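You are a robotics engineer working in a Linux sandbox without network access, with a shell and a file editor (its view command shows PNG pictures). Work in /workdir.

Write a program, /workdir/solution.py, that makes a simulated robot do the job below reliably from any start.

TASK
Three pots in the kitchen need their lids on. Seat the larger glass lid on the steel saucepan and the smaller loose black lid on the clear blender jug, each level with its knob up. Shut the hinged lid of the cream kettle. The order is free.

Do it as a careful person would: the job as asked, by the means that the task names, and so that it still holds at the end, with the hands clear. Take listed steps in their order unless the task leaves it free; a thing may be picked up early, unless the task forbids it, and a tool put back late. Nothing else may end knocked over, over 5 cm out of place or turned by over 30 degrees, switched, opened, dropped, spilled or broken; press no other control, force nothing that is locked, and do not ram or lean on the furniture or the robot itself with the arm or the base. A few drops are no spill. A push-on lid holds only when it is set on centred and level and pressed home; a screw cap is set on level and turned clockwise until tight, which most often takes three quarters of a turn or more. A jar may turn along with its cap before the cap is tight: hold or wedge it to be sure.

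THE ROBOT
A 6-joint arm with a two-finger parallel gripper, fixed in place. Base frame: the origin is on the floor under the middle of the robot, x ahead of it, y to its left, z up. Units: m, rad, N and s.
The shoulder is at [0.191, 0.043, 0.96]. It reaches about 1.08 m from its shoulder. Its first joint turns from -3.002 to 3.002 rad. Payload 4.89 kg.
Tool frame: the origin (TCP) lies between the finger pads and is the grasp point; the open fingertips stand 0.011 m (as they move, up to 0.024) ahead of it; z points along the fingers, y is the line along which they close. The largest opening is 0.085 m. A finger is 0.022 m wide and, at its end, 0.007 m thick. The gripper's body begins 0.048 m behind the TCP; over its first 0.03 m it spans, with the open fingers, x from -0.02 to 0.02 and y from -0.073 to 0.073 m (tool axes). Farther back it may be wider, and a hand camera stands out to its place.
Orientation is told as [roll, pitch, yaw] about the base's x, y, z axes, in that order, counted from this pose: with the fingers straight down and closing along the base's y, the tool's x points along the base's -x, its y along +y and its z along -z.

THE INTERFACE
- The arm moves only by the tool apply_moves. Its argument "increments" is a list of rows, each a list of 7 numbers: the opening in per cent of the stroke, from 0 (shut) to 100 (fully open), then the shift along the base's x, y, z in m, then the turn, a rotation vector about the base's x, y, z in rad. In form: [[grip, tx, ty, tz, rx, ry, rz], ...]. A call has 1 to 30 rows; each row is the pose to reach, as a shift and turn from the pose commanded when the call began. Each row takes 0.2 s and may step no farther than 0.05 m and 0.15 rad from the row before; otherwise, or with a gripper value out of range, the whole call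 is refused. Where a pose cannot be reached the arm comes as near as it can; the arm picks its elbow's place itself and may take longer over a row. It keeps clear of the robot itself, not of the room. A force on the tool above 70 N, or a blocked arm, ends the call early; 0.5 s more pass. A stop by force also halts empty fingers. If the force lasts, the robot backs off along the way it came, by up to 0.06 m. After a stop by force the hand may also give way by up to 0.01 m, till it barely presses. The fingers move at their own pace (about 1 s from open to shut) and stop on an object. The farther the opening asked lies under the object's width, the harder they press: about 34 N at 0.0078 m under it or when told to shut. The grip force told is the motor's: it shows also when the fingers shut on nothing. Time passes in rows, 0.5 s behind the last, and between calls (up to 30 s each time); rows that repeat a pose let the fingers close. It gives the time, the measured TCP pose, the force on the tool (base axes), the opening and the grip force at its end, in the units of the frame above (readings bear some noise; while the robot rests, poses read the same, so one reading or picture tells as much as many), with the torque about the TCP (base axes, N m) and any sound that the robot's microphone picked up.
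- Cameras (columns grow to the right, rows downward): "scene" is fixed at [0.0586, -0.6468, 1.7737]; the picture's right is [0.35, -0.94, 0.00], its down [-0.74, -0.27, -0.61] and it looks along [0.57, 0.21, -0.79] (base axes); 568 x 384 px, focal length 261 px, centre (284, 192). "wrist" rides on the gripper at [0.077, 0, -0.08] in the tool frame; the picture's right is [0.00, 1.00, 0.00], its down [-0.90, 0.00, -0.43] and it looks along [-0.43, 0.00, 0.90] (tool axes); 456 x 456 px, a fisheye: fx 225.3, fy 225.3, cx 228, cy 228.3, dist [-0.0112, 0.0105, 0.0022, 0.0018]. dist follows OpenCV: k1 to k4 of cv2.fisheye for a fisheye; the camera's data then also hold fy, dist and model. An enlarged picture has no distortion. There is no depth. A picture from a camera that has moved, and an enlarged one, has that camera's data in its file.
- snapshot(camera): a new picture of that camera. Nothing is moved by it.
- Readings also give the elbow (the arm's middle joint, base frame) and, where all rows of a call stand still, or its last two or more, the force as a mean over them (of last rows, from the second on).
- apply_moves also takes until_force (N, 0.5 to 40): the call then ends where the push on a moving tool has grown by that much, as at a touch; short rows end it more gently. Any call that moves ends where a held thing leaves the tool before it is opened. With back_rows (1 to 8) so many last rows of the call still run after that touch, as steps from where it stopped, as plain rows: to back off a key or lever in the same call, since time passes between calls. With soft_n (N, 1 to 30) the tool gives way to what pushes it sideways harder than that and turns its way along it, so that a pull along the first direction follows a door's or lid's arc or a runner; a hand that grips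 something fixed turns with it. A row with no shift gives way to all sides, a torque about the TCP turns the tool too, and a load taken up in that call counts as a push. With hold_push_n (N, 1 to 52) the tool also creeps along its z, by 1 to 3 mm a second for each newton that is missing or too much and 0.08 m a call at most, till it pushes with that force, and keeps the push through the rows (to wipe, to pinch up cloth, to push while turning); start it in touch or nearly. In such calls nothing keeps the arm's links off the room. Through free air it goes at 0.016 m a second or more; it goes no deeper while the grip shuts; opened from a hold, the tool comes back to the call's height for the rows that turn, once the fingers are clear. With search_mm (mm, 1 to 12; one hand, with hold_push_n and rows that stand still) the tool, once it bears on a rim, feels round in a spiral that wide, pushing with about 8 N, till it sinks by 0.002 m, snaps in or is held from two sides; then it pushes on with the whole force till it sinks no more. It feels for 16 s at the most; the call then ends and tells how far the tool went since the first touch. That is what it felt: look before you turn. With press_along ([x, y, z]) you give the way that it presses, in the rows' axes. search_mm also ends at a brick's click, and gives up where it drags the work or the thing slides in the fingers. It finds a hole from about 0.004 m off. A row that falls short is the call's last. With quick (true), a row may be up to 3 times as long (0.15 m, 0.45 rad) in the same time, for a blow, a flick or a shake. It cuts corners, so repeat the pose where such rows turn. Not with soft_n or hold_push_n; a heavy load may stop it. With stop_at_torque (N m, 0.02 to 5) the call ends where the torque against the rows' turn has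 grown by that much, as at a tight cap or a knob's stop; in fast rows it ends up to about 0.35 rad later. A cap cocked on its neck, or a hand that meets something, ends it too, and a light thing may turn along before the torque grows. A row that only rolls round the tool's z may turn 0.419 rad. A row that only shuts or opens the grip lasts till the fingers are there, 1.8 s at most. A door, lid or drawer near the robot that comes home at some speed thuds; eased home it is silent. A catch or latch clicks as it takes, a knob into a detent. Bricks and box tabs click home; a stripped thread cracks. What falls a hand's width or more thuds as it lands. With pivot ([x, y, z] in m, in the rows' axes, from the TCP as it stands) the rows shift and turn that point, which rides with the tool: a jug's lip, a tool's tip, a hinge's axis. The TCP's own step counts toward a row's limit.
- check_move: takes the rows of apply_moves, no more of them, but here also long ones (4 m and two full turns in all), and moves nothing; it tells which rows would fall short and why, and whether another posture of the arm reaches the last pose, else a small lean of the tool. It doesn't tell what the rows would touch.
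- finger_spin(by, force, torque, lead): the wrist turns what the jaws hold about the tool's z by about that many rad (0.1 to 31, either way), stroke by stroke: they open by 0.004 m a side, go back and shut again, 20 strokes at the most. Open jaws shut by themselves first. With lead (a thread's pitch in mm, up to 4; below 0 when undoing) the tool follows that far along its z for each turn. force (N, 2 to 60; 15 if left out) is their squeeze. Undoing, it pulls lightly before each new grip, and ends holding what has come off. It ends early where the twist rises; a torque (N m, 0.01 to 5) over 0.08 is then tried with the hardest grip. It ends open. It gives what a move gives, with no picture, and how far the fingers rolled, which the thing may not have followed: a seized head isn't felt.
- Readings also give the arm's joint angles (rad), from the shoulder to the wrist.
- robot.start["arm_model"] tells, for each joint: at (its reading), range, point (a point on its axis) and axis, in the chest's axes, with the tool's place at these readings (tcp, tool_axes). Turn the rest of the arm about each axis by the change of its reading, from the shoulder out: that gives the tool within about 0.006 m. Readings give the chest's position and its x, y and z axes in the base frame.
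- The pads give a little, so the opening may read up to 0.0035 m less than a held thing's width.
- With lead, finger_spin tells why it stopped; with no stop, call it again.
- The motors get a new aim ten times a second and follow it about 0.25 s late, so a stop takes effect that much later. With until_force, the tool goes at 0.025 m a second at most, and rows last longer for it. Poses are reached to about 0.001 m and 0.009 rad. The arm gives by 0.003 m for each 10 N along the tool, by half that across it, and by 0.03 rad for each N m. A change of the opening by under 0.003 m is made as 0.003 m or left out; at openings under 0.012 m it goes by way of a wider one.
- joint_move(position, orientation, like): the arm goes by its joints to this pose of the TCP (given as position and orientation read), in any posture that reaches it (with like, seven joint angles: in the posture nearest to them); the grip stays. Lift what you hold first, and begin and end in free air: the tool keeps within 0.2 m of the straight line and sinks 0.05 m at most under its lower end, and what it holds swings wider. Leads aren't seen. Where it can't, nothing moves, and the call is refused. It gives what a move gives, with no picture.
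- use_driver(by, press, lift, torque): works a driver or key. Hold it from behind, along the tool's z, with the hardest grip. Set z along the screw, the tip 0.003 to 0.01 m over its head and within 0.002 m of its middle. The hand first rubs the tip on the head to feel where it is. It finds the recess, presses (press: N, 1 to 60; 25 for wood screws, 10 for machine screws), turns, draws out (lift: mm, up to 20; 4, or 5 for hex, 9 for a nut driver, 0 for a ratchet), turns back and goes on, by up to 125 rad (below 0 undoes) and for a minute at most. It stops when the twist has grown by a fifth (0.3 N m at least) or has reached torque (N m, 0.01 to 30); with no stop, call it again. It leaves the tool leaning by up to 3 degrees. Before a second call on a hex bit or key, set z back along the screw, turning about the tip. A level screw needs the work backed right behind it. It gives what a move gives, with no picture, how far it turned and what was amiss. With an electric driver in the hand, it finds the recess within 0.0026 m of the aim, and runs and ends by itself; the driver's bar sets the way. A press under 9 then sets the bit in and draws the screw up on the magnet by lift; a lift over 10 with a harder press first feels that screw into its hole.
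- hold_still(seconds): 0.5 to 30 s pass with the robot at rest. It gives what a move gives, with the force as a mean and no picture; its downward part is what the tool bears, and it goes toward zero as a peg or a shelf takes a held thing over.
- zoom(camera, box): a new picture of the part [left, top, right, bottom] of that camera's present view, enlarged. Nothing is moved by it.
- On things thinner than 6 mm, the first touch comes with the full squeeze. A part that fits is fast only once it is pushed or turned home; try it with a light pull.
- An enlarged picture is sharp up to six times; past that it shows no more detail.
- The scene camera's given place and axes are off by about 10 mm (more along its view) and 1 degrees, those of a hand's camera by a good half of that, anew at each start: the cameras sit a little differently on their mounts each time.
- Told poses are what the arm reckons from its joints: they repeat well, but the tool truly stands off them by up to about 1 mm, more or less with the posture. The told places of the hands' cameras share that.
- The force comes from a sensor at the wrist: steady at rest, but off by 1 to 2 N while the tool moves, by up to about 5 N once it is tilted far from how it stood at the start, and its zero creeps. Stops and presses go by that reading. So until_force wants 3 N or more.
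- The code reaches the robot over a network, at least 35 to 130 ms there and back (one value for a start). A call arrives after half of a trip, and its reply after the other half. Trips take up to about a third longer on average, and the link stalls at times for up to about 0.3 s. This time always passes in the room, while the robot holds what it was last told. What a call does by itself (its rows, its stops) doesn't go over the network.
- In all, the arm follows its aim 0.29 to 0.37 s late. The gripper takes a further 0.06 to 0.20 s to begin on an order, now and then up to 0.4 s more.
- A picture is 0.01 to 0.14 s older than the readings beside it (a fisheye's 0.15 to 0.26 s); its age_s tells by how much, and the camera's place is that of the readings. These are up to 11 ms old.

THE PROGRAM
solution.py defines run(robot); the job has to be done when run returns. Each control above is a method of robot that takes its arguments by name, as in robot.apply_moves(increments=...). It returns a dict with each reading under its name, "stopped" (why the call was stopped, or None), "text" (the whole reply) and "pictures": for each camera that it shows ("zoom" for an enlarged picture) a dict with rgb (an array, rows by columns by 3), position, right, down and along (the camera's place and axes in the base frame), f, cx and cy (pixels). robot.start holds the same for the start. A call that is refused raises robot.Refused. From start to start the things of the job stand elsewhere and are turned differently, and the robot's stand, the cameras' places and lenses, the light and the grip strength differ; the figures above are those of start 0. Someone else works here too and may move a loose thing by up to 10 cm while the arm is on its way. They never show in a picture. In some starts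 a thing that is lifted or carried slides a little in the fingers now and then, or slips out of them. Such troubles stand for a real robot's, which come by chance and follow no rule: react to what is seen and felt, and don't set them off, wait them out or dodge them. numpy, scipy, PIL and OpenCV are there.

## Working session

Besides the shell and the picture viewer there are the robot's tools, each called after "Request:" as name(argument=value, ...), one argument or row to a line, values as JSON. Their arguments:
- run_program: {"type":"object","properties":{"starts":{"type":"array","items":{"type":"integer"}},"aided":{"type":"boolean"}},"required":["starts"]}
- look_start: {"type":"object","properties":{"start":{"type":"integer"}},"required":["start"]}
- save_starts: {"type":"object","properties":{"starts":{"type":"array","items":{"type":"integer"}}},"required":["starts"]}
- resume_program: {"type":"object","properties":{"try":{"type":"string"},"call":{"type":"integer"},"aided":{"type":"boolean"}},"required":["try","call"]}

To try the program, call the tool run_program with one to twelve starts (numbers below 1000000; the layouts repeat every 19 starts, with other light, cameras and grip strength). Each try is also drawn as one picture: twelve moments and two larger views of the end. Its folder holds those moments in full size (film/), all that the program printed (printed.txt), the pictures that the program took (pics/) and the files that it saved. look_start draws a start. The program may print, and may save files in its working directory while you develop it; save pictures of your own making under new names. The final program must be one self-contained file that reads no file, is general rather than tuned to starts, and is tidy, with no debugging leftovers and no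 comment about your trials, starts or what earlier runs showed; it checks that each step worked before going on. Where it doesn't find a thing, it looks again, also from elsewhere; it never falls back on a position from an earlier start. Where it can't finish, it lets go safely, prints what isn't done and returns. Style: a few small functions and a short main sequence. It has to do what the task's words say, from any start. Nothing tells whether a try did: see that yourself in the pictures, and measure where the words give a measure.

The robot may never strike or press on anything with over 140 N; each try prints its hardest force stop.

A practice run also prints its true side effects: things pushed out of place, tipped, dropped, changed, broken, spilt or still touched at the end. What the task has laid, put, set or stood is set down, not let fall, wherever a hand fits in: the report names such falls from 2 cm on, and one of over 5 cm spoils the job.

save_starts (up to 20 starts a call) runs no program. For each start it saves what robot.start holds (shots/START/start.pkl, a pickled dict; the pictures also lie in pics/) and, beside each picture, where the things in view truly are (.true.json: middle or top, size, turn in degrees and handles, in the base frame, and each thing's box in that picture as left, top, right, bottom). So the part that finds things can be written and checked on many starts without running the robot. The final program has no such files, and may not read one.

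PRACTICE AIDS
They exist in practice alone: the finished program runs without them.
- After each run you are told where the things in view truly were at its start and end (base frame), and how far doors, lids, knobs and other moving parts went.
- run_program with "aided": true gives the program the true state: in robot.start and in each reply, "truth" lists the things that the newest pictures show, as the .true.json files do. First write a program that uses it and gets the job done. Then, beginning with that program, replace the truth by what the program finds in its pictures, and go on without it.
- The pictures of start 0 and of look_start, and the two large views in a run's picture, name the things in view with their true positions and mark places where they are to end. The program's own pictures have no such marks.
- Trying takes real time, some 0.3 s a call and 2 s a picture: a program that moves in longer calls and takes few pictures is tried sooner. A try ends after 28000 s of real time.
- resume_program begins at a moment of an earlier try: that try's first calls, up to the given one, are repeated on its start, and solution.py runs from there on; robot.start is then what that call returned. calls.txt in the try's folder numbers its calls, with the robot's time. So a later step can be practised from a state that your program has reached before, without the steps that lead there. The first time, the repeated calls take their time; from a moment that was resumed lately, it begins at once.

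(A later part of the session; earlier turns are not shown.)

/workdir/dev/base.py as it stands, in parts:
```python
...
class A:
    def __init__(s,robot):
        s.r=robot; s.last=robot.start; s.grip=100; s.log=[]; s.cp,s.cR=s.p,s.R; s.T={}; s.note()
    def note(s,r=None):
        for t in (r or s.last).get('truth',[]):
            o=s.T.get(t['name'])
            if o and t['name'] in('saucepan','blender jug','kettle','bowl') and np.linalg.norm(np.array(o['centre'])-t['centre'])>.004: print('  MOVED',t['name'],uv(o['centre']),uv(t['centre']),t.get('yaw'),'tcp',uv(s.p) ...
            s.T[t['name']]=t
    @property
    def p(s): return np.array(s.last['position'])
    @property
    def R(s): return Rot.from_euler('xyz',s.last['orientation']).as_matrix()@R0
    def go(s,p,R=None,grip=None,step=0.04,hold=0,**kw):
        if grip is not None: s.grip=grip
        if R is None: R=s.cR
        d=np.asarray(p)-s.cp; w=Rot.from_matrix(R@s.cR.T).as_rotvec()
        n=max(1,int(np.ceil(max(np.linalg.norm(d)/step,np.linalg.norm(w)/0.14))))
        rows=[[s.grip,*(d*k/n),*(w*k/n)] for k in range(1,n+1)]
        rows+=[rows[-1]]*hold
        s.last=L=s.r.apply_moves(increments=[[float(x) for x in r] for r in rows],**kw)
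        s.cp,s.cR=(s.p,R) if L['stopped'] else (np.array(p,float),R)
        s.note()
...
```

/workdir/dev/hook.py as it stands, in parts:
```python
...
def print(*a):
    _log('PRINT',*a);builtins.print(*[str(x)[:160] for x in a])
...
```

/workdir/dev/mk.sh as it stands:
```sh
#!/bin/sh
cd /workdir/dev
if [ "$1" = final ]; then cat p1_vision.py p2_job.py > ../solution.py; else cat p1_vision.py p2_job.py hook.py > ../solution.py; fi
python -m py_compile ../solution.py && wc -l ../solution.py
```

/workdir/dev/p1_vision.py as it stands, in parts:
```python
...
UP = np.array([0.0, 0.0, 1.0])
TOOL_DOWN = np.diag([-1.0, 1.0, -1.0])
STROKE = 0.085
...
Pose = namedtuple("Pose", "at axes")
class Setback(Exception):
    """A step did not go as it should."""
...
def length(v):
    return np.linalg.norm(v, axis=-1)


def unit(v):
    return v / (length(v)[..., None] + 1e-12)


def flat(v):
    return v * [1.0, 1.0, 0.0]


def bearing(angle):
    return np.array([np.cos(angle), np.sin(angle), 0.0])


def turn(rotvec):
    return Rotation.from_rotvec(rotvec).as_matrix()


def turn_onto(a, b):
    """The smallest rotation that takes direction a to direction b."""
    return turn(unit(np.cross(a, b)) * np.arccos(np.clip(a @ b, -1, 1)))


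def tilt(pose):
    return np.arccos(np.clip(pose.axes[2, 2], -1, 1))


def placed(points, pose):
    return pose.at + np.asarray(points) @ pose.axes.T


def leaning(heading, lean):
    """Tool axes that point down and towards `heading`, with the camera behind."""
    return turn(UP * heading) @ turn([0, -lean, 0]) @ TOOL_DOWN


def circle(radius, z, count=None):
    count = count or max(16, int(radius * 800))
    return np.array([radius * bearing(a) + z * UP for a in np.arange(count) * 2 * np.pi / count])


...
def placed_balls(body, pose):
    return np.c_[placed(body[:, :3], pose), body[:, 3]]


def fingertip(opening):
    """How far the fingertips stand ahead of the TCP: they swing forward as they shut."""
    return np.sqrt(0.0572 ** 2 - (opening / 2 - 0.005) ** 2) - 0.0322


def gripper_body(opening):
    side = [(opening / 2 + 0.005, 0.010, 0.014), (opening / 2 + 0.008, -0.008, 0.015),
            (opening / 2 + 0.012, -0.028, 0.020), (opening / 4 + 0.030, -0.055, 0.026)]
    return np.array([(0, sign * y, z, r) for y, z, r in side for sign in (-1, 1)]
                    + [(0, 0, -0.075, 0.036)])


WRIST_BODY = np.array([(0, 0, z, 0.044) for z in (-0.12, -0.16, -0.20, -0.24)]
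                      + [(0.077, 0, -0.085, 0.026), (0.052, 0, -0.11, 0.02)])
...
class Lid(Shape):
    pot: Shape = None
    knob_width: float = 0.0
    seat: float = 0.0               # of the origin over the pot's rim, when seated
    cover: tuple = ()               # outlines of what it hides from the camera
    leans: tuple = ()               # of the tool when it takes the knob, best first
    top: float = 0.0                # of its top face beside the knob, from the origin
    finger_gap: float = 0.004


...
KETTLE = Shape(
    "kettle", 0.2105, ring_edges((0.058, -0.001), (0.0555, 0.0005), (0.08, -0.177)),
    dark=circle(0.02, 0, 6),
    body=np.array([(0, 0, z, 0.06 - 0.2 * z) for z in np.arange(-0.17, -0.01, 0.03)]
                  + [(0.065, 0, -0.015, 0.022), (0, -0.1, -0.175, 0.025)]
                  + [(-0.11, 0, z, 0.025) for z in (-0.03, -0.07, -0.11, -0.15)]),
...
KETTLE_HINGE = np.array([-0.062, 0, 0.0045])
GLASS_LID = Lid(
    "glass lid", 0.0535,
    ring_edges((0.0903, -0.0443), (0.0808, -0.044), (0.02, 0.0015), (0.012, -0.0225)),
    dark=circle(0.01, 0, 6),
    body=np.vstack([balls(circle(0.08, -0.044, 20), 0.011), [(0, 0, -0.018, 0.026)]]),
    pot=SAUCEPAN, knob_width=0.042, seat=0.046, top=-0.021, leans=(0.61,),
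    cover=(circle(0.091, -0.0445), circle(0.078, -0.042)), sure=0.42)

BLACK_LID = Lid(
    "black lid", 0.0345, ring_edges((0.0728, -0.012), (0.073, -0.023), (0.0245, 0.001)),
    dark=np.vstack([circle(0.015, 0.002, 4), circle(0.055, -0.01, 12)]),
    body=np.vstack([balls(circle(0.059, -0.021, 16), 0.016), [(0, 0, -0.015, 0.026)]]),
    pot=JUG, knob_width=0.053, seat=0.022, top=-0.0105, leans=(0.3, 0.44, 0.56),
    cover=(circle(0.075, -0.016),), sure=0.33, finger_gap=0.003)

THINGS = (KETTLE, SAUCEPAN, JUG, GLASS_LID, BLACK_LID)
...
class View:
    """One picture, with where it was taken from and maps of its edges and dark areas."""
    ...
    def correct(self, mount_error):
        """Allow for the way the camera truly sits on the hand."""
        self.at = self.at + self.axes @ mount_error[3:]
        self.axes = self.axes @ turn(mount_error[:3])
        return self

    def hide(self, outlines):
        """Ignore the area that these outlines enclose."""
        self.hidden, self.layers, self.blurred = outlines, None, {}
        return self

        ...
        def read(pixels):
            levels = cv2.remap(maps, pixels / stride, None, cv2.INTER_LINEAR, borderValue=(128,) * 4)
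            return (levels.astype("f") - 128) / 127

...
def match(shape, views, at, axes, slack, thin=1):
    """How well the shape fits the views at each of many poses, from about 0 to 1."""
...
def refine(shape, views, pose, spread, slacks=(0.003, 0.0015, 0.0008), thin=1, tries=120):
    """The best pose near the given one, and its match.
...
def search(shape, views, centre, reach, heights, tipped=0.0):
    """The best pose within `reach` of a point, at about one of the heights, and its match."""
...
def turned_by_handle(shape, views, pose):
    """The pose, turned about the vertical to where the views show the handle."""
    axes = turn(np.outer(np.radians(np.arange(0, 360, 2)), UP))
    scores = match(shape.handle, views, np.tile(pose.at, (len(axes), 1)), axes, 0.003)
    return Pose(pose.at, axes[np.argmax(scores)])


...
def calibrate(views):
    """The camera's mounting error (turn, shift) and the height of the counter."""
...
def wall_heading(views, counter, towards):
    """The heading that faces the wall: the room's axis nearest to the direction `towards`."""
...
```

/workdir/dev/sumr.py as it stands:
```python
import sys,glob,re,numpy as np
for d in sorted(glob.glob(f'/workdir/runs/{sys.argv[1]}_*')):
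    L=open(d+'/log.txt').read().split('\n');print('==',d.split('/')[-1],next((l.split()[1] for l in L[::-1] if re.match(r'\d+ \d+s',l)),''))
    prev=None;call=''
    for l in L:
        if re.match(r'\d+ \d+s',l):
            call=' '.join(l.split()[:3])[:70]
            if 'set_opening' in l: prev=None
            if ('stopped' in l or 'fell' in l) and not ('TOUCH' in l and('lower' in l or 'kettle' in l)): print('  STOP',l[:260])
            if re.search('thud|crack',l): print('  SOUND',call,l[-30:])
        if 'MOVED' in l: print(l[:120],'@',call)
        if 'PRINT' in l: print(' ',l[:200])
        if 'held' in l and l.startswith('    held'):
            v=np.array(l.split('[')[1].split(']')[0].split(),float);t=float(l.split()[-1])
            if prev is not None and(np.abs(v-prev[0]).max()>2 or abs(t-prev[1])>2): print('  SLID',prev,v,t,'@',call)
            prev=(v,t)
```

```bash
cd /workdir/dev; cat > p2_job.py <<'E'


# --------------------------------------------------------------------- robot

class Arm:
    """The robot, with the pose and the opening that it was last told."""

    def __init__(self, robot):
        self.robot, self.reading = robot, robot.start
        self.aim, self.grip = self.pose, 100.0
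        self.mount_error = np.zeros(6)
        self.clicked = False

    @property
    def pose(self):
        axes = Rotation.from_euler("xyz", self.reading["orientation"]).as_matrix() @ TOOL_DOWN
        return Pose(np.array(self.reading["position"]), axes)

    @property
    def opening(self):
        return self.reading["gripper_width"]

    def row(self, at, axes):
        twist = Rotation.from_matrix(axes @ self.aim.axes.T).as_rotvec()
        return np.r_[at - self.aim.at, twist]

    def with_grip(self, rows):
        return [[self.grip, *map(float, row)] for row in rows]

    def reaches(self, stops, axes):
        rows = self.with_grip([self.row(at, axes) for at in stops])
        return "would fall short" not in self.robot.check_move(increments=rows)

    def send(self, rows, **options):
        self.reading = self.robot.apply_moves(increments=self.with_grip(rows), **options)
        self.clicked |= "click" in str(self.reading.get("heard"))
        if self.reading["stopped"]:
            self.aim = self.pose
        return self.reading["stopped"]

    def set_opening(self, opening):
        self.grip = 100 * opening / STROKE
        self.send(np.zeros((3, 6)))

    def go(self, at, axes, step, **options):
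        """Go straight to a pose, and tell why the arm stopped short of it, if it did."""
        axes = self.aim.axes if axes is None else axes
        row = self.row(at, axes)
        count = int(np.clip(np.ceil(max(length(row[:3]) / step, length(row[3:]) / 0.13)), 1, 28))
        stopped = self.send(np.outer(np.r_[np.arange(1, count + 1) / count, 1, 1], row), **options)
        if not stopped and length(self.pose.at - at) > 0.02:
            stopped = "the arm fell short"
        self.aim = self.pose if stopped else Pose(at, axes)
        return stopped

    def move(self, at, axes=None, step=0.04):
        """Move through free air."""
        stopped = self.go(at, axes, step)
        if stopped:
            raise Setback(stopped)

    def feel(self, at, force):
        """Move slowly, and tell whether something was met on the way."""
        return bool(self.go(at, None, 0.004, until_force=force))

    def look(self):
        picture = self.robot.snapshot(camera="wrist")["pictures"]["wrist"]
        return View(picture, self.pose, self.opening).correct(self.mount_error)

    def look_around(self, swing=0.0):
        """Pictures from an arc of places in front of the robot."""
        views = []
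        for side, reach, heading, lean in VIEWPOINTS:
            self.move(reach * bearing(side + swing) + VIEW_HEIGHT * UP, leaning(heading + swing, lean))
            views.append(self.look())
        return views


VIEW_HEIGHT = 1.27
VIEWPOINTS = [(-0.87, 0.45, -0.09, 0.26), (-0.70, 0.48, -0.79, 0.52), (-0.26, 0.52, -1.22, 0.17),
              (0.21, 0.56, -0.52, 0.44), (-0.14, 0.52, 0.35, 0.26)]
WORKSPACE = ((0.6, 0.0), 0.72)      # its middle, and how far it reaches to each side
STAND_OFF = 0.09


def hand_body(axes, opening):
    """Balls that enclose the hand and the wrist, placed about the TCP."""
    return placed_balls(np.vstack([gripper_body(opening), WRIST_BODY]), Pose(np.zeros(3), axes))


def crowding(body, stops, obstacles):
    """A cost that grows fast as a body, taken through the stops, nears the obstacles."""
    trail = np.vstack([np.linspace(a, b, 2 + int(length(b - a) / 0.015))
                       for a, b in zip(stops, stops[1:])])
    gaps = cdist((trail[:, None] + body[:, :3]).reshape(-1, 3), obstacles[:, :3]) - obstacles[:, 3]
    gaps = gaps.min(1).reshape(len(trail), -1) - body[:, 3]
    return np.exp(-gaps.min(1) / 0.008).sum()


# ------------------------------------------------------------------- kitchen

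class Kitchen:
    """The counter, the way to the wall, and where each thing was last seen."""

    def __init__(self, arm):
        self.arm = arm
        views = [arm.look(), *arm.look_around()]
        arm.mount_error, self.counter = calibrate(views)
        views = [view.correct(arm.mount_error) for view in views]
        self.places = {shape: self.spot(shape, views, *WORKSPACE)[0] for shape in THINGS}
        self.first_places = dict(self.places)
        middles = np.array([place.at for place in self.places.values()])
        self.heading = wall_heading(views, self.counter, np.median(middles, 0))
        self.inward, self.along = bearing(self.heading), bearing(self.heading + np.pi / 2)
        self.front = np.sort(middles @ self.inward)[1]      # the depth of the front row of things
        self.cruise = self.counter + 0.3                    # the empty hand travels this high

    def spot(self, shape, views, centre, reach, anyhow=False):
        """The thing's pose in the views, and its match. With `anyhow`, also raised or tipped."""
        pose, score = search(shape, views, centre, reach, [self.counter + shape.height])
        if anyhow:
            heights = np.linspace(self.counter + shape.height, self.seat(shape)[2], 6)
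            tipped = search(shape, views, centre, reach, heights, 0.14)
            pose, score = tipped if tipped[1] > score + 0.04 else (pose, score)
        return turned_by_handle(shape, views, pose) if shape.handle else pose, score

    def seat(self, lid):
        """Where the lid's knob is when the lid sits on its pot."""
        return self.places[lid.pot].at + lid.seat * UP

    def near_seat(self, lid):
        return length(self.places[lid].at - self.seat(lid)) < 0.06

    def obstacles(self, *but):
        return np.vstack([placed_balls(shape.body, place)
                          for shape, place in self.places.items() if shape not in but])

    def withdraw(self):
        """Back the empty hand out to the height at which it travels."""
        arm = self.arm
        if arm.aim.at[2] < self.cruise - 0.005:
            arm.move(arm.aim.at - STAND_OFF * arm.aim.axes[:, 2])
        if arm.aim.at[2] < self.cruise - 0.005:
            arm.move(at_height(arm.aim.at, self.cruise))

    def close_views(self, at):
        """Two pictures of a place, taken without going under the wall units."""
        back = max(0.11, at @ self.inward - self.front - 0.19)
        eye = at_height(at - back * self.inward, max(self.cruise, at[2] + 0.13))
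        axes = leaning(self.heading, 0.52 if at[2] > self.counter + 0.1 else 0.3)
        views, eyes = [], [eye + side * self.along for side in (-0.06, 0.06)]
        for eye in sorted(eyes, key=lambda eye: length(eye - self.arm.aim.at)):
            if self.arm.reaches([eye], axes):
                self.arm.move(eye, axes)
            views.append(self.arm.look())
        return views

    def find(self, shape):
        """Look at a thing from close by; if it isn't there, search the whole counter for it."""
        anyhow = isinstance(shape, Lid)
        for swing in (0.08, -0.08, 0.16, 0.0):
            guess = self.places[shape].at
            pose, score = self.spot(shape, self.close_views(guess), guess, 0.18, anyhow)
            if score < shape.sure:
                pose, _ = self.spot(shape, self.arm.look_around(swing), *WORKSPACE, anyhow)
            self.places[shape] = pose
            if score >= shape.sure and length(flat(pose.at - guess)) < 0.06:
                return pose
        raise Setback(f"the {shape.name} is not to be seen")


# -------------------------------------------------------------------- kettle

def shut_kettle(kitchen):
    """Tip the lid over with the shut fingers, then press it until its catch clicks."""
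    arm, kettle = kitchen.arm, kitchen.find(KETTLE)
    axes = leaning(kitchen.heading, 0.61)

    def at_lid(angle, gap):
        """The TCP's place with the fingertips `gap` off the lid's front, opened by `angle`."""
        lid = Pose(placed(KETTLE_HINGE, kettle), kettle.axes @ turn([0, -angle, 0]))
        return placed([0.098, 0, gap], lid) - 0.018 * axes[:, 2]

    arm.set_opening(0)
    arm.clicked = False
    arm.move(at_lid(1.83, 0.022), axes)
    for angle in (1.4, 1.1, 0.8):
        arm.feel(at_lid(angle, 0.022), 15)
    arm.move(at_lid(0, 0.04))
    for force in (16, 28, 40, 40):
        if arm.clicked or not arm.feel(at_lid(0, -0.015), force):
            break
    arm.move(arm.aim.at + 0.03 * UP, step=0.015)
    kitchen.withdraw()
    arm.set_opening(STROKE)
    if not arm.clicked:
        raise Setback("the kettle's catch did not click")


# ---------------------------------------------------------------------- lids

def plan_grasp(kitchen, lid):
    """The stops down to the lid's knob, and the tool axes, that keep clearest of other things."""
    place, obstacles, options = kitchen.places[lid], kitchen.obstacles(lid), []
    if tilt(place) > 0.6:
        raise Setback(f"the {lid.name} lies too steeply to be taken by its knob")
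    for lean, swing in product(lid.leans, np.radians(np.arange(-60, 61, 15))):
        axes = turn_onto(UP, place.axes[:, 2]) @ leaning(kitchen.heading + swing, lean)
        lowest_corner = axes @ [0.01, 0, fingertip(lid.knob_width)]
        at = placed([0, 0, lid.top + 0.002], place) - lowest_corner
        before = at - STAND_OFF * axes[:, 2]
        stops = [at_height(before, max(kitchen.cruise, before[2])), before, at]
        cost = crowding(hand_body(axes, lid.wide), stops, obstacles)
        options.append((cost + 2 * lean + abs(swing), stops, axes))
    for _, stops, axes in sorted(options, key=lambda option: option[0])[:12]:
        if kitchen.arm.reaches(stops, axes):
            return stops, axes
    raise Setback(f"the {lid.name} is out of reach")


def has_moved(kitchen, lid, by):
    """Look at the lid from where the hand is, note its place, and tell whether that changed."""
    view, before = kitchen.arm.look(), kitchen.places[lid]
    pose, score = max(refine(lid, [view], before, (0.002, 0.002, 0.002, 0, 0, 0)),
                      search(lid, [view], before.at, 0.13, [before.at[2]]), key=lambda fit: fit[1])
    if score < lid.sure:
        raise Setback(f"the {lid.name} is no longer where it was")
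    kitchen.places[lid] = pose
    return length(flat(pose.at - before.at)) > by


def holds(arm, lid):
    return arm.grip == 0 and abs(arm.opening - lid.knob_width) < 0.008


def take(kitchen, lid):
    """Grip the lid by its knob, and follow it if it is moved meanwhile."""
    arm = kitchen.arm
    for _ in range(4):
        (above, before, at), axes = plan_grasp(kitchen, lid)
        planned_for = kitchen.places[lid].at
        arm.set_opening(lid.wide)
        arm.move(above, axes)
        arm.move(before)
        if not has_moved(kitchen, lid, 0.015):
            at = at + kitchen.places[lid].at - planned_for
            arm.move(at - 0.05 * axes[:, 2])
            blocked = arm.feel(at, 5)
            if not has_moved(kitchen, lid, 0.005) and not blocked:
                arm.set_opening(0)
                if not has_moved(kitchen, lid, 0.008) and holds(arm, lid):
                    return Load(kitchen, lid)
                arm.set_opening(lid.wide)
        kitchen.withdraw()
    raise Setback(f"the fingers did not get the {lid.name}'s knob")


class Load:
    """A lid in the hand: how it sits in the fingers, and the way that it has come."""

    def __init__(self, kitchen, lid):
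        self.kitchen, self.arm, self.lid, self.trail = kitchen, kitchen.arm, lid, []
        place, normal = kitchen.places[lid], kitchen.places[lid].axes[:, 2]
        across = unit(np.cross(self.arm.pose.axes[:, 1], normal))
        self.note(Pose(place.at, np.c_[across, np.cross(normal, across), normal]))
        self.normal_when_taken = self.hold.axes[:, 2]

    def note(self, pose):
        tool = self.arm.pose
        self.hold = Pose((pose.at - tool.at) @ tool.axes, tool.axes.T @ pose.axes)

    @property
    def pose(self):
        tool = self.arm.pose
        return Pose(placed(self.hold.at, tool), tool.axes @ self.hold.axes)

    def levelled(self, heading=None):
        """Tool axes with which the lid is level, and the hand faces `heading` if one is given."""
        axes = turn_onto(self.arm.aim.axes @ self.hold.axes[:, 2], UP) @ self.arm.aim.axes
        return axes if heading is None else turn(UP * (heading - heading_of(axes))) @ axes

    def body(self, axes):
        """Balls that enclose the level lid and the hand, placed about the knob."""
        hand = hand_body(axes, self.lid.knob_width)
        hand[:, :3] -= axes @ self.hold.at
        return np.vstack([self.lid.body, hand])

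    def carry(self, at, axes, step=0.03):
        """Take the knob to a place."""
        stopped = self.arm.go(at - axes @ self.hold.at, axes, step)
        self.kitchen.places[self.lid] = self.pose
        if not holds(self.arm, self.lid):
            raise Setback(f"the {self.lid.name} slipped out of the fingers")
        if stopped:
            raise Setback(stopped)
        self.trail.append((at, heading_of(axes)))

    def follow(self, stops, heading=None):
        for stop in stops:
            if length(stop - self.pose.at) > 0.005:
                self.carry(stop, self.levelled(heading))

    def check(self):
        """See how the lid sits in the fingers now, and give the view past it."""
        view, lid, pose = self.arm.look(), self.lid, self.pose
        kept, score = refine(lid, [view], pose, (0.0005, 0.0005, 0.0005, 0, 0, 0), (0.0015, 0.0008))
        fits = [refine(lid, [view], Pose(pose.at - drop * UP, pose.axes),
                       (0.003, 0.001, 0.003, 0.08, 0.12, 0), (0.009, 0.004, 0.0015, 0.0008))
                for drop in (0, 0, 0.004, 0.004, 0.008, 0.012)]
        self.note(max([(kept, score + 0.025)] + fits, key=lambda fit: fit[1])[0])
        if self.hold.axes[:, 2] @ self.normal_when_taken < np.cos(0.25):
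            raise Setback(f"the {lid.name} hangs askew in the fingers")
        return view.hide([placed(outline, self.pose) for outline in lid.cover])

    def lower(self, at):
        """Lower the level lid over a place until it touches, or is well below that place."""
        self.carry(at_height(at, self.pose.at[2]), self.levelled())
        self.arm.feel(self.arm.aim.at - (self.pose.at[2] - at[2] + 0.012) * UP, 4)
        self.kitchen.places[self.lid] = self.pose
        if not holds(self.arm, self.lid):
            raise Setback(f"the {self.lid.name} slipped out of the fingers")

    def put_back(self):
        """Return the lid the way that it came, and lower it where it was raised."""
        trail = self.trail[::-1]
        for at, heading in trail[:-1]:
            axes = self.arm.aim.axes if at[2] > trail[0][0][2] - 0.005 else self.levelled()
            self.carry(at, turn(UP * (heading - heading_of(axes))) @ axes)
        if trail:
            self.lower(trail[-1][0] - 0.007 * UP)


def lift(load, height):
    """Slide the lid out from under what may stand over its rim, and raise it where that is free."""
    kitchen, lid, axes = load.kitchen, load.lid, load.arm.aim.axes
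    out = load.pose.at + 0.007 * UP
    on_pot, back = kitchen.near_seat(lid), flat(kitchen.first_places[lid].at - out)
    load.carry(out, axes, 0.01)
    if not on_pot:
        load.trail.clear()
        out = out + unit(back) * min(length(back), 0.04) * (length(back) < 0.13)
        out = out - 0.012 * kitchen.inward
        load.carry(out, axes, 0.015)
    low = at_height(out, min(out[2] + 0.045, height))
    body, obstacles, options = load.body(load.levelled()), kitchen.obstacles(lid), []
    for side, front in product(np.arange(-0.15, 0.16, 0.03), (0, 0.02, 0.04, 0.06)):
        aside = low + side * kitchen.along - front * kitchen.inward
        stops = [low, aside, at_height(aside, height)]
        options.append((crowding(body, stops, obstacles) + 4 * abs(side) + 16 * front, stops))
    load.follow(min(options, key=lambda option: option[0])[1])


def way_to_pot(load, over):
    """The clearest short way to a place beside the pot, from which the camera sees the pot."""
    kitchen, start, options = load.kitchen, load.pose.at, []
    body, obstacles = load.body(load.levelled(kitchen.heading)), kitchen.obstacles(load.lid, load.lid.pot)
    for side, share in product(np.radians((-90, -45, 0, 45, 90)), (0, 0.3, 0.6, 1)):
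        beside = over - 0.13 * bearing(kitchen.heading + side)
        if beside @ kitchen.inward > min(kitchen.front, over @ kitchen.inward) - 0.02:
            via = start + share * ((beside - start) @ kitchen.along) * kitchen.along
            stops = np.array([start, via, beside, over])
            cost = crowding(body, stops, obstacles) + 4 * length(np.diff(stops, axis=0)).sum()
            options.append((cost + 0.01 * share, [via, beside]))
    return min(options, key=lambda option: option[0])[1]


def bring_over_pot(load, height):
    """Carry the lid to right over its pot, following the pot if it has been moved."""
    kitchen, shape = load.kitchen, load.lid.pot
    for _ in range(3):
        pot = kitchen.places[shape]
        over = at_height(pot.at, height)
        load.follow(way_to_pot(load, over), kitchen.heading)
        views = [load.check()]
        load.follow([over], kitchen.heading)
        pose, score = kitchen.spot(shape, views + [load.check()], pot.at, 0.13)
        if score < 0.25:
            break
        if length(flat(pose.at - pot.at)) < 0.007:
            kitchen.places[shape] = Pose((pot.at + pose.at) / 2, pot.axes)
            return
        kitchen.places[shape] = pose
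    raise Setback(f"the {shape.name} is not to be seen under the lid")


def set_on_pot(load):
    """Lower the lid until it touches; unless it has then sunk into its seat, aim again."""
    kitchen, lid = load.kitchen, load.lid
    height = kitchen.places[lid.pot].at[2] + lid.height + 0.03
    lift(load, height)
    for allowed in (0.0045, 0.0045, 0.009):
        bring_over_pot(load, height)
        load.lower(kitchen.seat(lid))
        load.check()
        if abs(load.pose.at[2] - kitchen.seat(lid)[2]) < allowed:
            return
        load.carry(at_height(load.pose.at, height), load.arm.aim.axes, 0.015)
    raise Setback(f"the {lid.name} does not sink into the {lid.pot.name}")


def is_seated(kitchen, lid):
    """Look whether the lid lies level on its pot, as deep as it goes."""
    if not kitchen.near_seat(lid):
        return False
    seat = kitchen.seat(lid)
    pose, score = search(lid, kitchen.close_views(seat), seat, 0.03, [seat[2]], 0.06)
    return score >= lid.sure and abs(pose.at[2] - seat[2]) + 0.08 * tilt(pose) < 0.0055


def put_lid_on(kitchen, lid):
    arm = kitchen.arm
    if is_seated(kitchen, lid):
        return
    if not kitchen.near_seat(lid):
        kitchen.find(lid.pot)
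    kitchen.find(lid)
    load = take(kitchen, lid)
    try:
        set_on_pot(load)
    except Setback:
        if holds(arm, lid):
            load.put_back()
        raise
    finally:
        arm.set_opening(lid.wide)
        kitchen.withdraw()
        arm.set_opening(STROKE)
    if not is_seated(kitchen, lid):
        raise Setback(f"the {lid.name} does not sit right")


# ---------------------------------------------------------------------- main

def attempt(step, kitchen, *arguments):
    """Try a step until it has worked, a few times at the most, and tell whether it has."""
    for _ in range(6):
        try:
            kitchen.withdraw()
            kitchen.arm.set_opening(STROKE)
            step(kitchen, *arguments)
            return True
        except Setback as setback:
            print(f"Setback: {setback}.")
    return False


def run(robot):
    kitchen = Kitchen(Arm(robot))
    done = {"shutting the kettle": attempt(shut_kettle, kitchen)}
    for lid in (BLACK_LID, GLASS_LID, BLACK_LID):
        done[f"putting the {lid.name} on the {lid.pot.name}"] = attempt(put_lid_on, kitchen, lid)
    for job in done:
        if not done[job]:
            print(f"Not done: {job}.")
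E
python - <<'E'
s=open('/workdir/dev/p1_vision.py').read()
s=s.replace("    finger_gap: float = 0.004\n","""
    @property
    def wide(self):
        \"\"\"The opening with which the fingers come and go.\"\"\"
        return self.knob_width + 0.024
""")
s=s.replace(", finger_gap=0.003","").replace("sure=0.33","sure=0.3").replace("sure=0.42","sure=0.38").replace("leans=(0.61,)","leans=(0.63,)")
s=s.replace('''def bearing(angle):''','''def at_height(point, z):
    return np.array([point[0], point[1], z])


def bearing(angle):''')
s=s.replace('''def circle(''','''def heading_of(tool_axes):
    return np.arctan2(-tool_axes[0, 1], tool_axes[1, 1])


def circle(''',1)
open('/workdir/dev/p1_vision.py','w').write(s)
E
python - <<'E'
import sys;sys.path.insert(0,'/workdir/dev')
from p1_vision import *
A=leaning(-.785,.63);print(heading_of(A),A@[.01,0,0],A@[0.01,0,fingertip(.042)], leaning(0,.3)@[.01,0,fingertip(.053)])
E
./mk.sh
```

```text
-0.7850000000000001 [-0.00571589  0.00571134 -0.00589145] [ 0.00375137 -0.00374838 -0.02424714] [-0.0034049   0.         -0.02283152]
933 ../solution.py
```

Request:
run_program(
  starts=[23,34,29,27,35,36,37,38],
  aided=true,
)

```text
start 23: the program ran to its end; ended at 175 s after 123 calls; force stops 0; side effects: none; picture: runs/010_start23/film.png
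truly, at the start (base frame, m): saucepan lid middle [0.441, -0.327, 0.929], turned -105.0 degrees; saucepan middle [0.737, -0.256, 1.014], turned 126.0 degrees; blender lid middle [0.622, -0.085, 0.919], turned -135.0 degrees; blender jug middle [0.824, 0.113, 1.003], turned 52.0 degrees; kettle lid middle [0.589, -0.54, 1.172], turned to 82.0 degrees (shut 0.0, open 82.0); microwave door middle [0.037, -0.749, 1.041], turned to 0.0 degrees (shut 0.0, open 100.0); toaster lever middle [0.402, -0.657, 1.026], slid to -0.0 (shut 0.0, open 0.076); toaster browning dial middle [0.304, -0.601, 0.938], turned to 100.0 degrees (shut 0.0, open 250.0); slice of bread middle [0.507, -0.748, 1.457]; bowl middle [0.274, -0.444, 0.931], turned -135.0 degrees; orange middle [0.381, -0.875, 1.486]; toaster middle [0.424, -0.679, 0.995], turned -135.0 degrees
truly, at the end (base frame, m): saucepan lid middle [0.785, -0.324, 1.08], turned -105.0 degrees; saucepan middle [0.737, -0.256, 1.014], turned 126.0 degrees; blender lid middle [0.808, 0.093, 1.112], turned -132.0 degrees; blender jug middle [0.824, 0.113, 1.003], turned 52.0 degrees; kettle lid middle [0.625, -0.505, 1.115], turned to -0.0 degrees (shut 0.0, open 82.0); sandwich press plate middle [1.061, 0.028, 0.993], turned to -0.0 degrees (shut 0.0, open 100.0)
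truly, parts that move: kettle lid turns from 0 (shut) to 82 (open) degrees: 82 at the start, -0 to 82 on the way, -0 at the end; microwave door turns from 0 (shut) to 100 (open) degrees: 0 at the start, 0 to 0 on the way, 0 at the end; toaster lever slides from 0 (shut) to 76 (open) mm: -0 at the start, -0 to -0 on the way, -0 at the end; toaster browning dial turns from 0 (shut) to 250 (open) degrees: 100 at the start, 100 to 100 on the way, 100 at the end; kettle switch turns from 0 (shut) to 14 (open) degrees: 0 at the start, 0 to 0 on the way, 0 at the end; induction plate heat dial turns from 210 (shut) to 0 (open) degrees: 210 at the start, 210 to 210 on the way, 210 at the end; toaster cancel button slides from 0 (shut) to 2 (open) mm: -0 at the start, -0 to -0 on the way, -0 at the end; sandwich press switch turns from -7 (shut) to 7 (open) degrees: -7 at the start, -7 to -7 on the way, -7 at the end

start 34: the program ran to its end; ended at 226 s after 159 calls; force stops 0; side effects: none; picture: runs/010_start34/film.png
truly, at the start (base frame, m): saucepan lid middle [0.45, -0.323, 0.929], turned 91.0 degrees; saucepan middle [0.844, -0.231, 1.014], turned 45.0 degrees; blender lid middle [0.622, -0.085, 0.919], turned -135.0 degrees; blender jug middle [0.859, 0.186, 1.003], turned 49.0 degrees; kettle lid middle [0.589, -0.54, 1.172], turned to 82.0 degrees (shut 0.0, open 82.0); induction plate heat dial middle [0.631, -0.178, 0.937], turned to 210.0 degrees (shut 210.0, open 0.0)
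truly, at the end (base frame, m): saucepan lid middle [0.786, -0.29, 1.08], turned 90.0 degrees; saucepan middle [0.844, -0.231, 1.014], turned 45.0 degrees; blender lid middle [0.842, 0.168, 1.112], turned -121.0 degrees; blender jug middle [0.859, 0.186, 1.003], turned 49.0 degrees; kettle lid middle [0.625, -0.505, 1.115], turned to -0.0 degrees (shut 0.0, open 82.0); teaspoon middle [1.073, 0.369, 0.907], turned -125.0 degrees
truly, parts that move: kettle lid turns from 0 (shut) to 82 (open) degrees: 82 at the start, -0 to 82 on the way, -0 at the end; induction plate heat dial turns from 210 (shut) to 0 (open) degrees: 210 at the start, 210 to 210 on the way, 210 at the end; toaster cancel button slides from 0 (shut) to 2 (open) mm: -0 at the start, -0 to -0 on the way, -0 at the end; toaster lever slides from 0 (shut) to 76 (open) mm: -0 at the start, -0 to -0 on the way, -0 at the end; toaster browning dial turns from 0 (shut) to 250 (open) degrees: 100 at the start, 100 to 100 on the way, 100 at the end; kettle switch turns from 0 (shut) to 14 (open) degrees: 0 at the start, 0 to 0 on the way, 0 at the end; sandwich press plate turns from 0 (shut) to 100 (open) degrees: -0 at the start, -0 to -0 on the way, -0 at the end; sandwich press switch turns from -7 (shut) to 7 (open) degrees: -7 at the start, -7 to -7 on the way, -7 at the end
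Setback: the black lid slipped out of the fingers.

start 29: the program ran to its end; ended at 216 s after 153 calls; force stops 0; side effects: none; picture: runs/010_start29/film.png
truly, at the start (base frame, m): saucepan lid middle [0.391, -0.268, 0.929], turned -73.0 degrees; saucepan middle [0.702, -0.221, 1.014], turned 143.0 degrees; blender lid middle [0.587, -0.049, 0.919], turned -135.0 degrees; blender jug middle [0.759, 0.16, 1.003], turned 39.0 degrees; kettle lid middle [0.554, -0.505, 1.172], turned to 82.0 degrees (shut 0.0, open 82.0); induction plate heat dial middle [0.595, -0.142, 0.937], turned to 210.0 degrees (shut 210.0, open 0.0)
truly, at the end (base frame, m): saucepan lid middle [0.767, -0.273, 1.081], turned -75.0 degrees; saucepan middle [0.702, -0.221, 1.014], turned 143.0 degrees; blender lid middle [0.739, 0.144, 1.112], turned -120.0 degrees; blender jug middle [0.759, 0.16, 1.003], turned 39.0 degrees; kettle lid middle [0.589, -0.469, 1.115], turned to -0.0 degrees (shut 0.0, open 82.0)
truly, parts that move: kettle lid turns from 0 (shut) to 82 (open) degrees: 82 at the start, -0 to 82 on the way, -0 at the end; induction plate heat dial turns from 210 (shut) to 0 (open) degrees: 210 at the start, 210 to 210 on the way, 210 at the end; toaster lever slides from 0 (shut) to 76 (open) mm: -0 at the start, -0 to -0 on the way, -0 at the end; toaster cancel button slides from 0 (shut) to 2 (open) mm: -0 at the start, -0 to -0 on the way, -0 at the end; kettle switch turns from 0 (shut) to 14 (open) degrees: 0 at the start, 0 to 0 on the way, 0 at the end; toaster browning dial turns from 0 (shut) to 250 (open) degrees: 100 at the start, 100 to 100 on the way, 100 at the end; sandwich press switch turns from -7 (shut) to 7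 (open) degrees: -7 at the start, -7 to -7 on the way, -7 at the end; cutlery drawer slides from 0 (shut) to 368 (open) mm: 0 at the start, 0 to 0 on the way, 0 at the end
Setback: the glass lid is no longer where it was.

start 27: the program ran to its end; ended at 184 s after 123 calls; force stops 0; side effects: none; picture: runs/010_start27/film.png
truly, at the start (base frame, m): saucepan lid middle [0.403, -0.29, 0.929], turned -52.0 degrees; saucepan middle [0.72, -0.283, 1.014], turned 148.0 degrees; blender lid middle [0.587, -0.12, 0.919], turned -135.0 degrees; blender jug middle [0.767, 0.046, 1.003], turned 45.0 degrees; kettle lid middle [0.554, -0.575, 1.172], turned to 82.0 degrees (shut 0.0, open 82.0)
truly, at the end (base frame, m): saucepan lid middle [0.79, -0.327, 1.081], turned -52.0 degrees; saucepan middle [0.72, -0.283, 1.014], turned 148.0 degrees; blender lid middle [0.748, 0.027, 1.112], turned -132.0 degrees; blender jug middle [0.767, 0.046, 1.003], turned 45.0 degrees; kettle lid middle [0.589, -0.54, 1.115], turned to -0.0 degrees (shut 0.0, open 82.0); sandwich press plate middle [1.026, -0.008, 0.993], turned to -0.0 degrees (shut 0.0, open 100.0)
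truly, parts that move: kettle lid turns from 0 (shut) to 82 (open) degrees: 82 at the start, -0 to 82 on the way, -0 at the end; toaster cancel button slides from 0 (shut) to 2 (open) mm: -0 at the start, -0 to -0 on the way, -0 at the end; kettle switch turns from 0 (shut) to 14 (open) degrees: 0 at the start, 0 to 0 on the way, 0 at the end; toaster lever slides from 0 (shut) to 76 (open) mm: -0 at the start, -0 to -0 on the way, -0 at the end; toaster browning dial turns from 0 (shut) to 250 (open) degrees: 100 at the start, 100 to 100 on the way, 100 at the end; induction plate heat dial turns from 210 (shut) to 0 (open) degrees: 210 at the start, 210 to 210 on the way, 210 at the end; sandwich press switch turns from -7 (shut) to 7 (open) degrees: -7 at the start, -7 to -7 on the way, -7 at the end; sandwich press plate turns from 0 (shut) to 100 (open) degrees: -0 at the start, -0 to -0 on the way, -0 at the end

start 35: the program ran to its end; ended at 176 s after 123 calls; force stops 0; side effects: none; picture: runs/010_start35/film.png
truly, at the start (base frame, m): saucepan lid middle [0.457, -0.308, 0.929], turned -6.0 degrees; saucepan middle [0.844, -0.231, 1.014], turned 45.0 degrees; blender lid middle [0.653, -0.024, 0.919], turned -45.0 degrees; blender jug middle [0.803, 0.081, 1.003], turned 45.0 degrees; kettle lid middle [0.589, -0.54, 1.172], turned to 82.0 degrees (shut 0.0, open 82.0)
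truly, at the end (base frame, m): saucepan lid middle [0.786, -0.29, 1.081], turned -6.0 degrees; saucepan middle [0.844, -0.231, 1.014], turned 45.0 degrees; blender lid middle [0.784, 0.063, 1.112], turned -60.0 degrees; blender jug middle [0.803, 0.081, 1.003], turned 45.0 degrees; kettle lid middle [0.624, -0.505, 1.115], turned to -0.0 degrees (shut 0.0, open 82.0); sandwich press plate middle [1.061, 0.028, 0.993], turned to -0.0 degrees (shut 0.0, open 100.0)
truly, parts that move: kettle lid turns from 0 (shut) to 82 (open) degrees: 82 at the start, -0 to 82 on the way, -0 at the end; toaster cancel button slides from 0 (shut) to 2 (open) mm: -0 at the start, -0 to -0 on the way, -0 at the end; toaster lever slides from 0 (shut) to 76 (open) mm: -0 at the start, -0 to -0 on the way, -0 at the end; toaster browning dial turns from 0 (shut) to 250 (open) degrees: 100 at the start, 100 to 100 on the way, 100 at the end; kettle switch turns from 0 (shut) to 14 (open) degrees: 0 at the start, 0 to 0 on the way, 0 at the end; induction plate heat dial turns from 210 (shut) to 0 (open) degrees: 210 at the start, 210 to 210 on the way, 210 at the end; sandwich press switch turns from -7 (shut) to 7 (open) degrees: -7 at the start, -7 to -7 on the way, -7 at the end; sandwich press plate turns from 0 (shut) to 100 (open) degrees: -0 at the start, -0 to -0 on the way, -0 at the end

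start 36: the program ran to its end; ended at 188 s after 132 calls; force stops 0; side effects: none; picture: runs/010_start36/film.png
truly, at the start (base frame, m): saucepan lid middle [0.417, -0.252, 0.929], turned -147.0 degrees; saucepan middle [0.742, -0.213, 1.014], turned -131.0 degrees; blender lid middle [0.587, -0.049, 0.919], turned -135.0 degrees; blender jug middle [0.767, 0.117, 1.003], turned 45.0 degrees; kettle lid middle [0.554, -0.505, 1.172], turned to 82.0 degrees (shut 0.0, open 82.0)
truly, at the end (base frame, m): saucepan lid middle [0.796, -0.15, 1.081], turned -147.0 degrees; saucepan middle [0.742, -0.213, 1.014], turned -131.0 degrees; blender lid middle [0.748, 0.101, 1.112], turned -135.0 degrees; blender jug middle [0.767, 0.117, 1.003], turned 45.0 degrees; kettle lid middle [0.589, -0.469, 1.115], turned to -0.0 degrees (shut 0.0, open 82.0); sandwich press plate middle [1.026, 0.063, 0.993], turned to -0.0 degrees (shut 0.0, open 100.0)
truly, parts that move: kettle lid turns from 0 (shut) to 82 (open) degrees: 82 at the start, -0 to 82 on the way, -0 at the end; toaster lever slides from 0 (shut) to 76 (open) mm: -0 at the start, -0 to -0 on the way, -0 at the end; kettle switch turns from 0 (shut) to 14 (open) degrees: 0 at the start, 0 to 0 on the way, 0 at the end; toaster browning dial turns from 0 (shut) to 250 (open) degrees: 100 at the start, 100 to 100 on the way, 100 at the end; induction plate heat dial turns from 210 (shut) to 0 (open) degrees: 210 at the start, 210 to 210 on the way, 210 at the end; toaster cancel button slides from 0 (shut) to 2 (open) mm: -0 at the start, -0 to -0 on the way, -0 at the end; sandwich press switch turns from -7 (shut) to 7 (open) degrees: -7 at the start, -7 to -7 on the way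, -7 at the end; sandwich press plate turns from 0 (shut) to 100 (open) degrees: -0 at the start, -0 to -0 on the way, -0 at the end

start 37: the program ran to its end; ended at 178 s after 122 calls; force stops 0; side effects: none; picture: runs/010_start37/film.png
truly, at the start (base frame, m): saucepan lid middle [0.41, -0.307, 0.929], turned 21.0 degrees; saucepan middle [0.765, -0.308, 1.014], turned -110.0 degrees; blender lid middle [0.587, -0.12, 0.919], turned -135.0 degrees; blender jug middle [0.767, 0.046, 1.003], turned 45.0 degrees; kettle lid middle [0.554, -0.576, 1.172], turned to 82.0 degrees (shut 0.0, open 82.0)
truly, at the end (base frame, m): saucepan lid middle [0.793, -0.231, 1.081], turned 20.0 degrees; saucepan middle [0.765, -0.308, 1.014], turned -110.0 degrees; blender lid middle [0.75, 0.025, 1.112], turned -140.0 degrees; blender jug middle [0.767, 0.046, 1.003], turned 45.0 degrees; kettle lid middle [0.589, -0.54, 1.115], turned to -0.0 degrees (shut 0.0, open 82.0); sandwich press plate middle [1.026, -0.008, 0.993], turned to -0.0 degrees (shut 0.0, open 100.0)
truly, parts that move: kettle lid turns from 0 (shut) to 82 (open) degrees: 82 at the start, -0 to 82 on the way, -0 at the end; toaster cancel button slides from 0 (shut) to 2 (open) mm: -0 at the start, -0 to -0 on the way, -0 at the end; kettle switch turns from 0 (shut) to 14 (open) degrees: 0 at the start, 0 to 0 on the way, 0 at the end; toaster lever slides from 0 (shut) to 76 (open) mm: -0 at the start, -0 to -0 on the way, -0 at the end; toaster browning dial turns from 0 (shut) to 250 (open) degrees: 100 at the start, 100 to 100 on the way, 100 at the end; induction plate heat dial turns from 210 (shut) to 0 (open) degrees: 210 at the start, 210 to 210 on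 the way, 210 at the end; sandwich press switch turns from -7 (shut) to 7 (open) degrees: -7 at the start, -7 to -7 on the way, -7 at the end; sandwich press plate turns from 0 (shut) to 100 (open) degrees: -0 at the start, -0 to -0 on the way, -0 at the end

start 38: the program ran to its end; ended at 192 s after 132 calls; force stops 0; side effects: none; picture: runs/010_start38/film.png
truly, at the start (base frame, m): saucepan lid middle [0.46, -0.31, 0.929], turned -170.0 degrees; saucepan middle [0.844, -0.231, 1.014], turned 45.0 degrees; blender lid middle [0.622, -0.085, 0.919], turned -135.0 degrees; blender jug middle [0.784, 0.088, 1.003], turned -134.0 degrees; kettle lid middle [0.589, -0.54, 1.172], turned to 82.0 degrees (shut 0.0, open 82.0); bowl middle [0.274, -0.444, 0.931], turned -135.0 degrees
truly, at the end (base frame, m): saucepan lid middle [0.785, -0.29, 1.08], turned -169.0 degrees; saucepan middle [0.844, -0.231, 1.014], turned 45.0 degrees; blender lid middle [0.799, 0.106, 1.112], turned -132.0 degrees; blender jug middle [0.784, 0.088, 1.003], turned -134.0 degrees; kettle lid middle [0.625, -0.505, 1.115], turned to -0.0 degrees (shut 0.0, open 82.0); sandwich press plate middle [1.061, 0.028, 0.993], turned to -0.0 degrees (shut 0.0, open 100.0)
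truly, parts that move: kettle lid turns from 0 (shut) to 82 (open) degrees: 82 at the start, -0 to 82 on the way, -0 at the end; toaster lever slides from 0 (shut) to 76 (open) mm: -0 at the start, -0 to -0 on the way, -0 at the end; toaster browning dial turns from 0 (shut) to 250 (open) degrees: 100 at the start, 100 to 100 on the way, 100 at the end; kettle switch turns from 0 (shut) to 14 (open) degrees: 0 at the start, 0 to 0 on the way, 0 at the end; induction plate heat dial turns from 210 (shut) to 0 (open) degrees: 210 at the start, 210 to 210 on the way, 210 at the end; toaster cancel button slides from 0 (shut) to 2 (open) mm: -0 at the start, -0 to -0 on the way, -0 at the end; sandwich press switch turns from -7 (shut) to 7 (open) degrees: -7 at the start, -7 to -7 on the way, -7 at the end; sandwich press plate turns from 0 (shut) to 100 (open) degrees: -0 at the start, -0 to -0 on the way, -0 at the end
```

```bash
cd /workdir; python dev/sumr.py 010 | cut -c1-190
```

```text
== 010_start23 174s
  SLID (array([  0.6,  -0.1, -30.4]), 0.0) [ -0.4   0.1 -37.7] 0.0 @ 53 82s put_lid_on>set_on_pot>lift>carry
  SLID (array([  0.1,  -0.4, -37.1]), 0.0) [ -0.4  -0.2 -39.5] 1.0 @ 57 91s ut_lid_on>set_on_pot>bring_over_pot>follow>carry
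== 010_start27 184s
  SLID (array([ -0.1,  -4.8, -29.3]), 0.0) [ -0.6  -4.8 -31.7] 1.0 @ 56 93s put_lid_on>set_on_pot>lift>follow>carry
== 010_start29 215s
  MOVED saucepan lid [0.087 0.466 0.929] [0.0898 0.5593 0.929 ] tilt 0 @ 91 134s put_lid_on>take
  PRINT Setback: the glass lid is no longer where it was.
== 010_start34 226s
  SLID (array([ -0. ,  -2.5, -29.4]), 0.0) [ -0.   -3.5 -32.7] 0.0 @ 53 84s put_lid_on>set_on_pot>lift>carry
  STOP 54 86s put_lid_on>set_on_pot>lift>follow>carry [0.3783 0.4923 1.0013] F [0.9, -0.8, -0.3] w 0.0398  stopped in row 4: the held thing left the tool 
  MOVED blender lid [0.3783 0.4886 0.923 ] [0.3783 0.4858 0.919 ] tilt 0 @ 54 86s put_lid_on>set_on_pot>lift>follow>carry
  PRINT Setback: the black lid slipped out of the fingers.
  MOVED saucepan lid [0.0898 0.5466 0.929 ] [0.0276 0.5621 0.929 ] tilt 0 @ 118 170s put_lid_on>take
== 010_start35 176s
== 010_start36 188s
  MOVED blender lid [0.3804 0.4497 0.919 ] [0.4073 0.4356 0.919 ] tilt 0 @ 47 73s put_lid_on>take
  STOP 48 77s put_lid_on>take>feel [0.3793 0.4524 0.9552] F [0.1, 0.5, 1.8] w 0.0771 {'until_force': 5} stopped in row 14: TOUCH 
== 010_start37 178s
  SLID (array([  0.4,  -5.4, -29.9]), 0.0) [ -0.6  -7.9 -30.1] 1.0 @ 54 88s put_lid_on>set_on_pot>lift>follow>carry
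== 010_start38 192s
  STOP 48 77s put_lid_on>take>feel [0.3779 0.5018 0.9548] F [0.4, -0.4, 2.4] w 0.0775 {'until_force': 5} stopped in row 14: TOUCH 
  MOVED blender lid [0.3797 0.4999 0.919 ] [0.4094 0.4914 0.919 ] tilt 0 @ 48 77s put_lid_on>take>feel
  SLID (array([  0.8,  -3. , -27.8]), 0.0) [  0.1  -3.5 -30. ] 1.0 @ 64 100s put_lid_on>set_on_pot>lift>follow>carry
```

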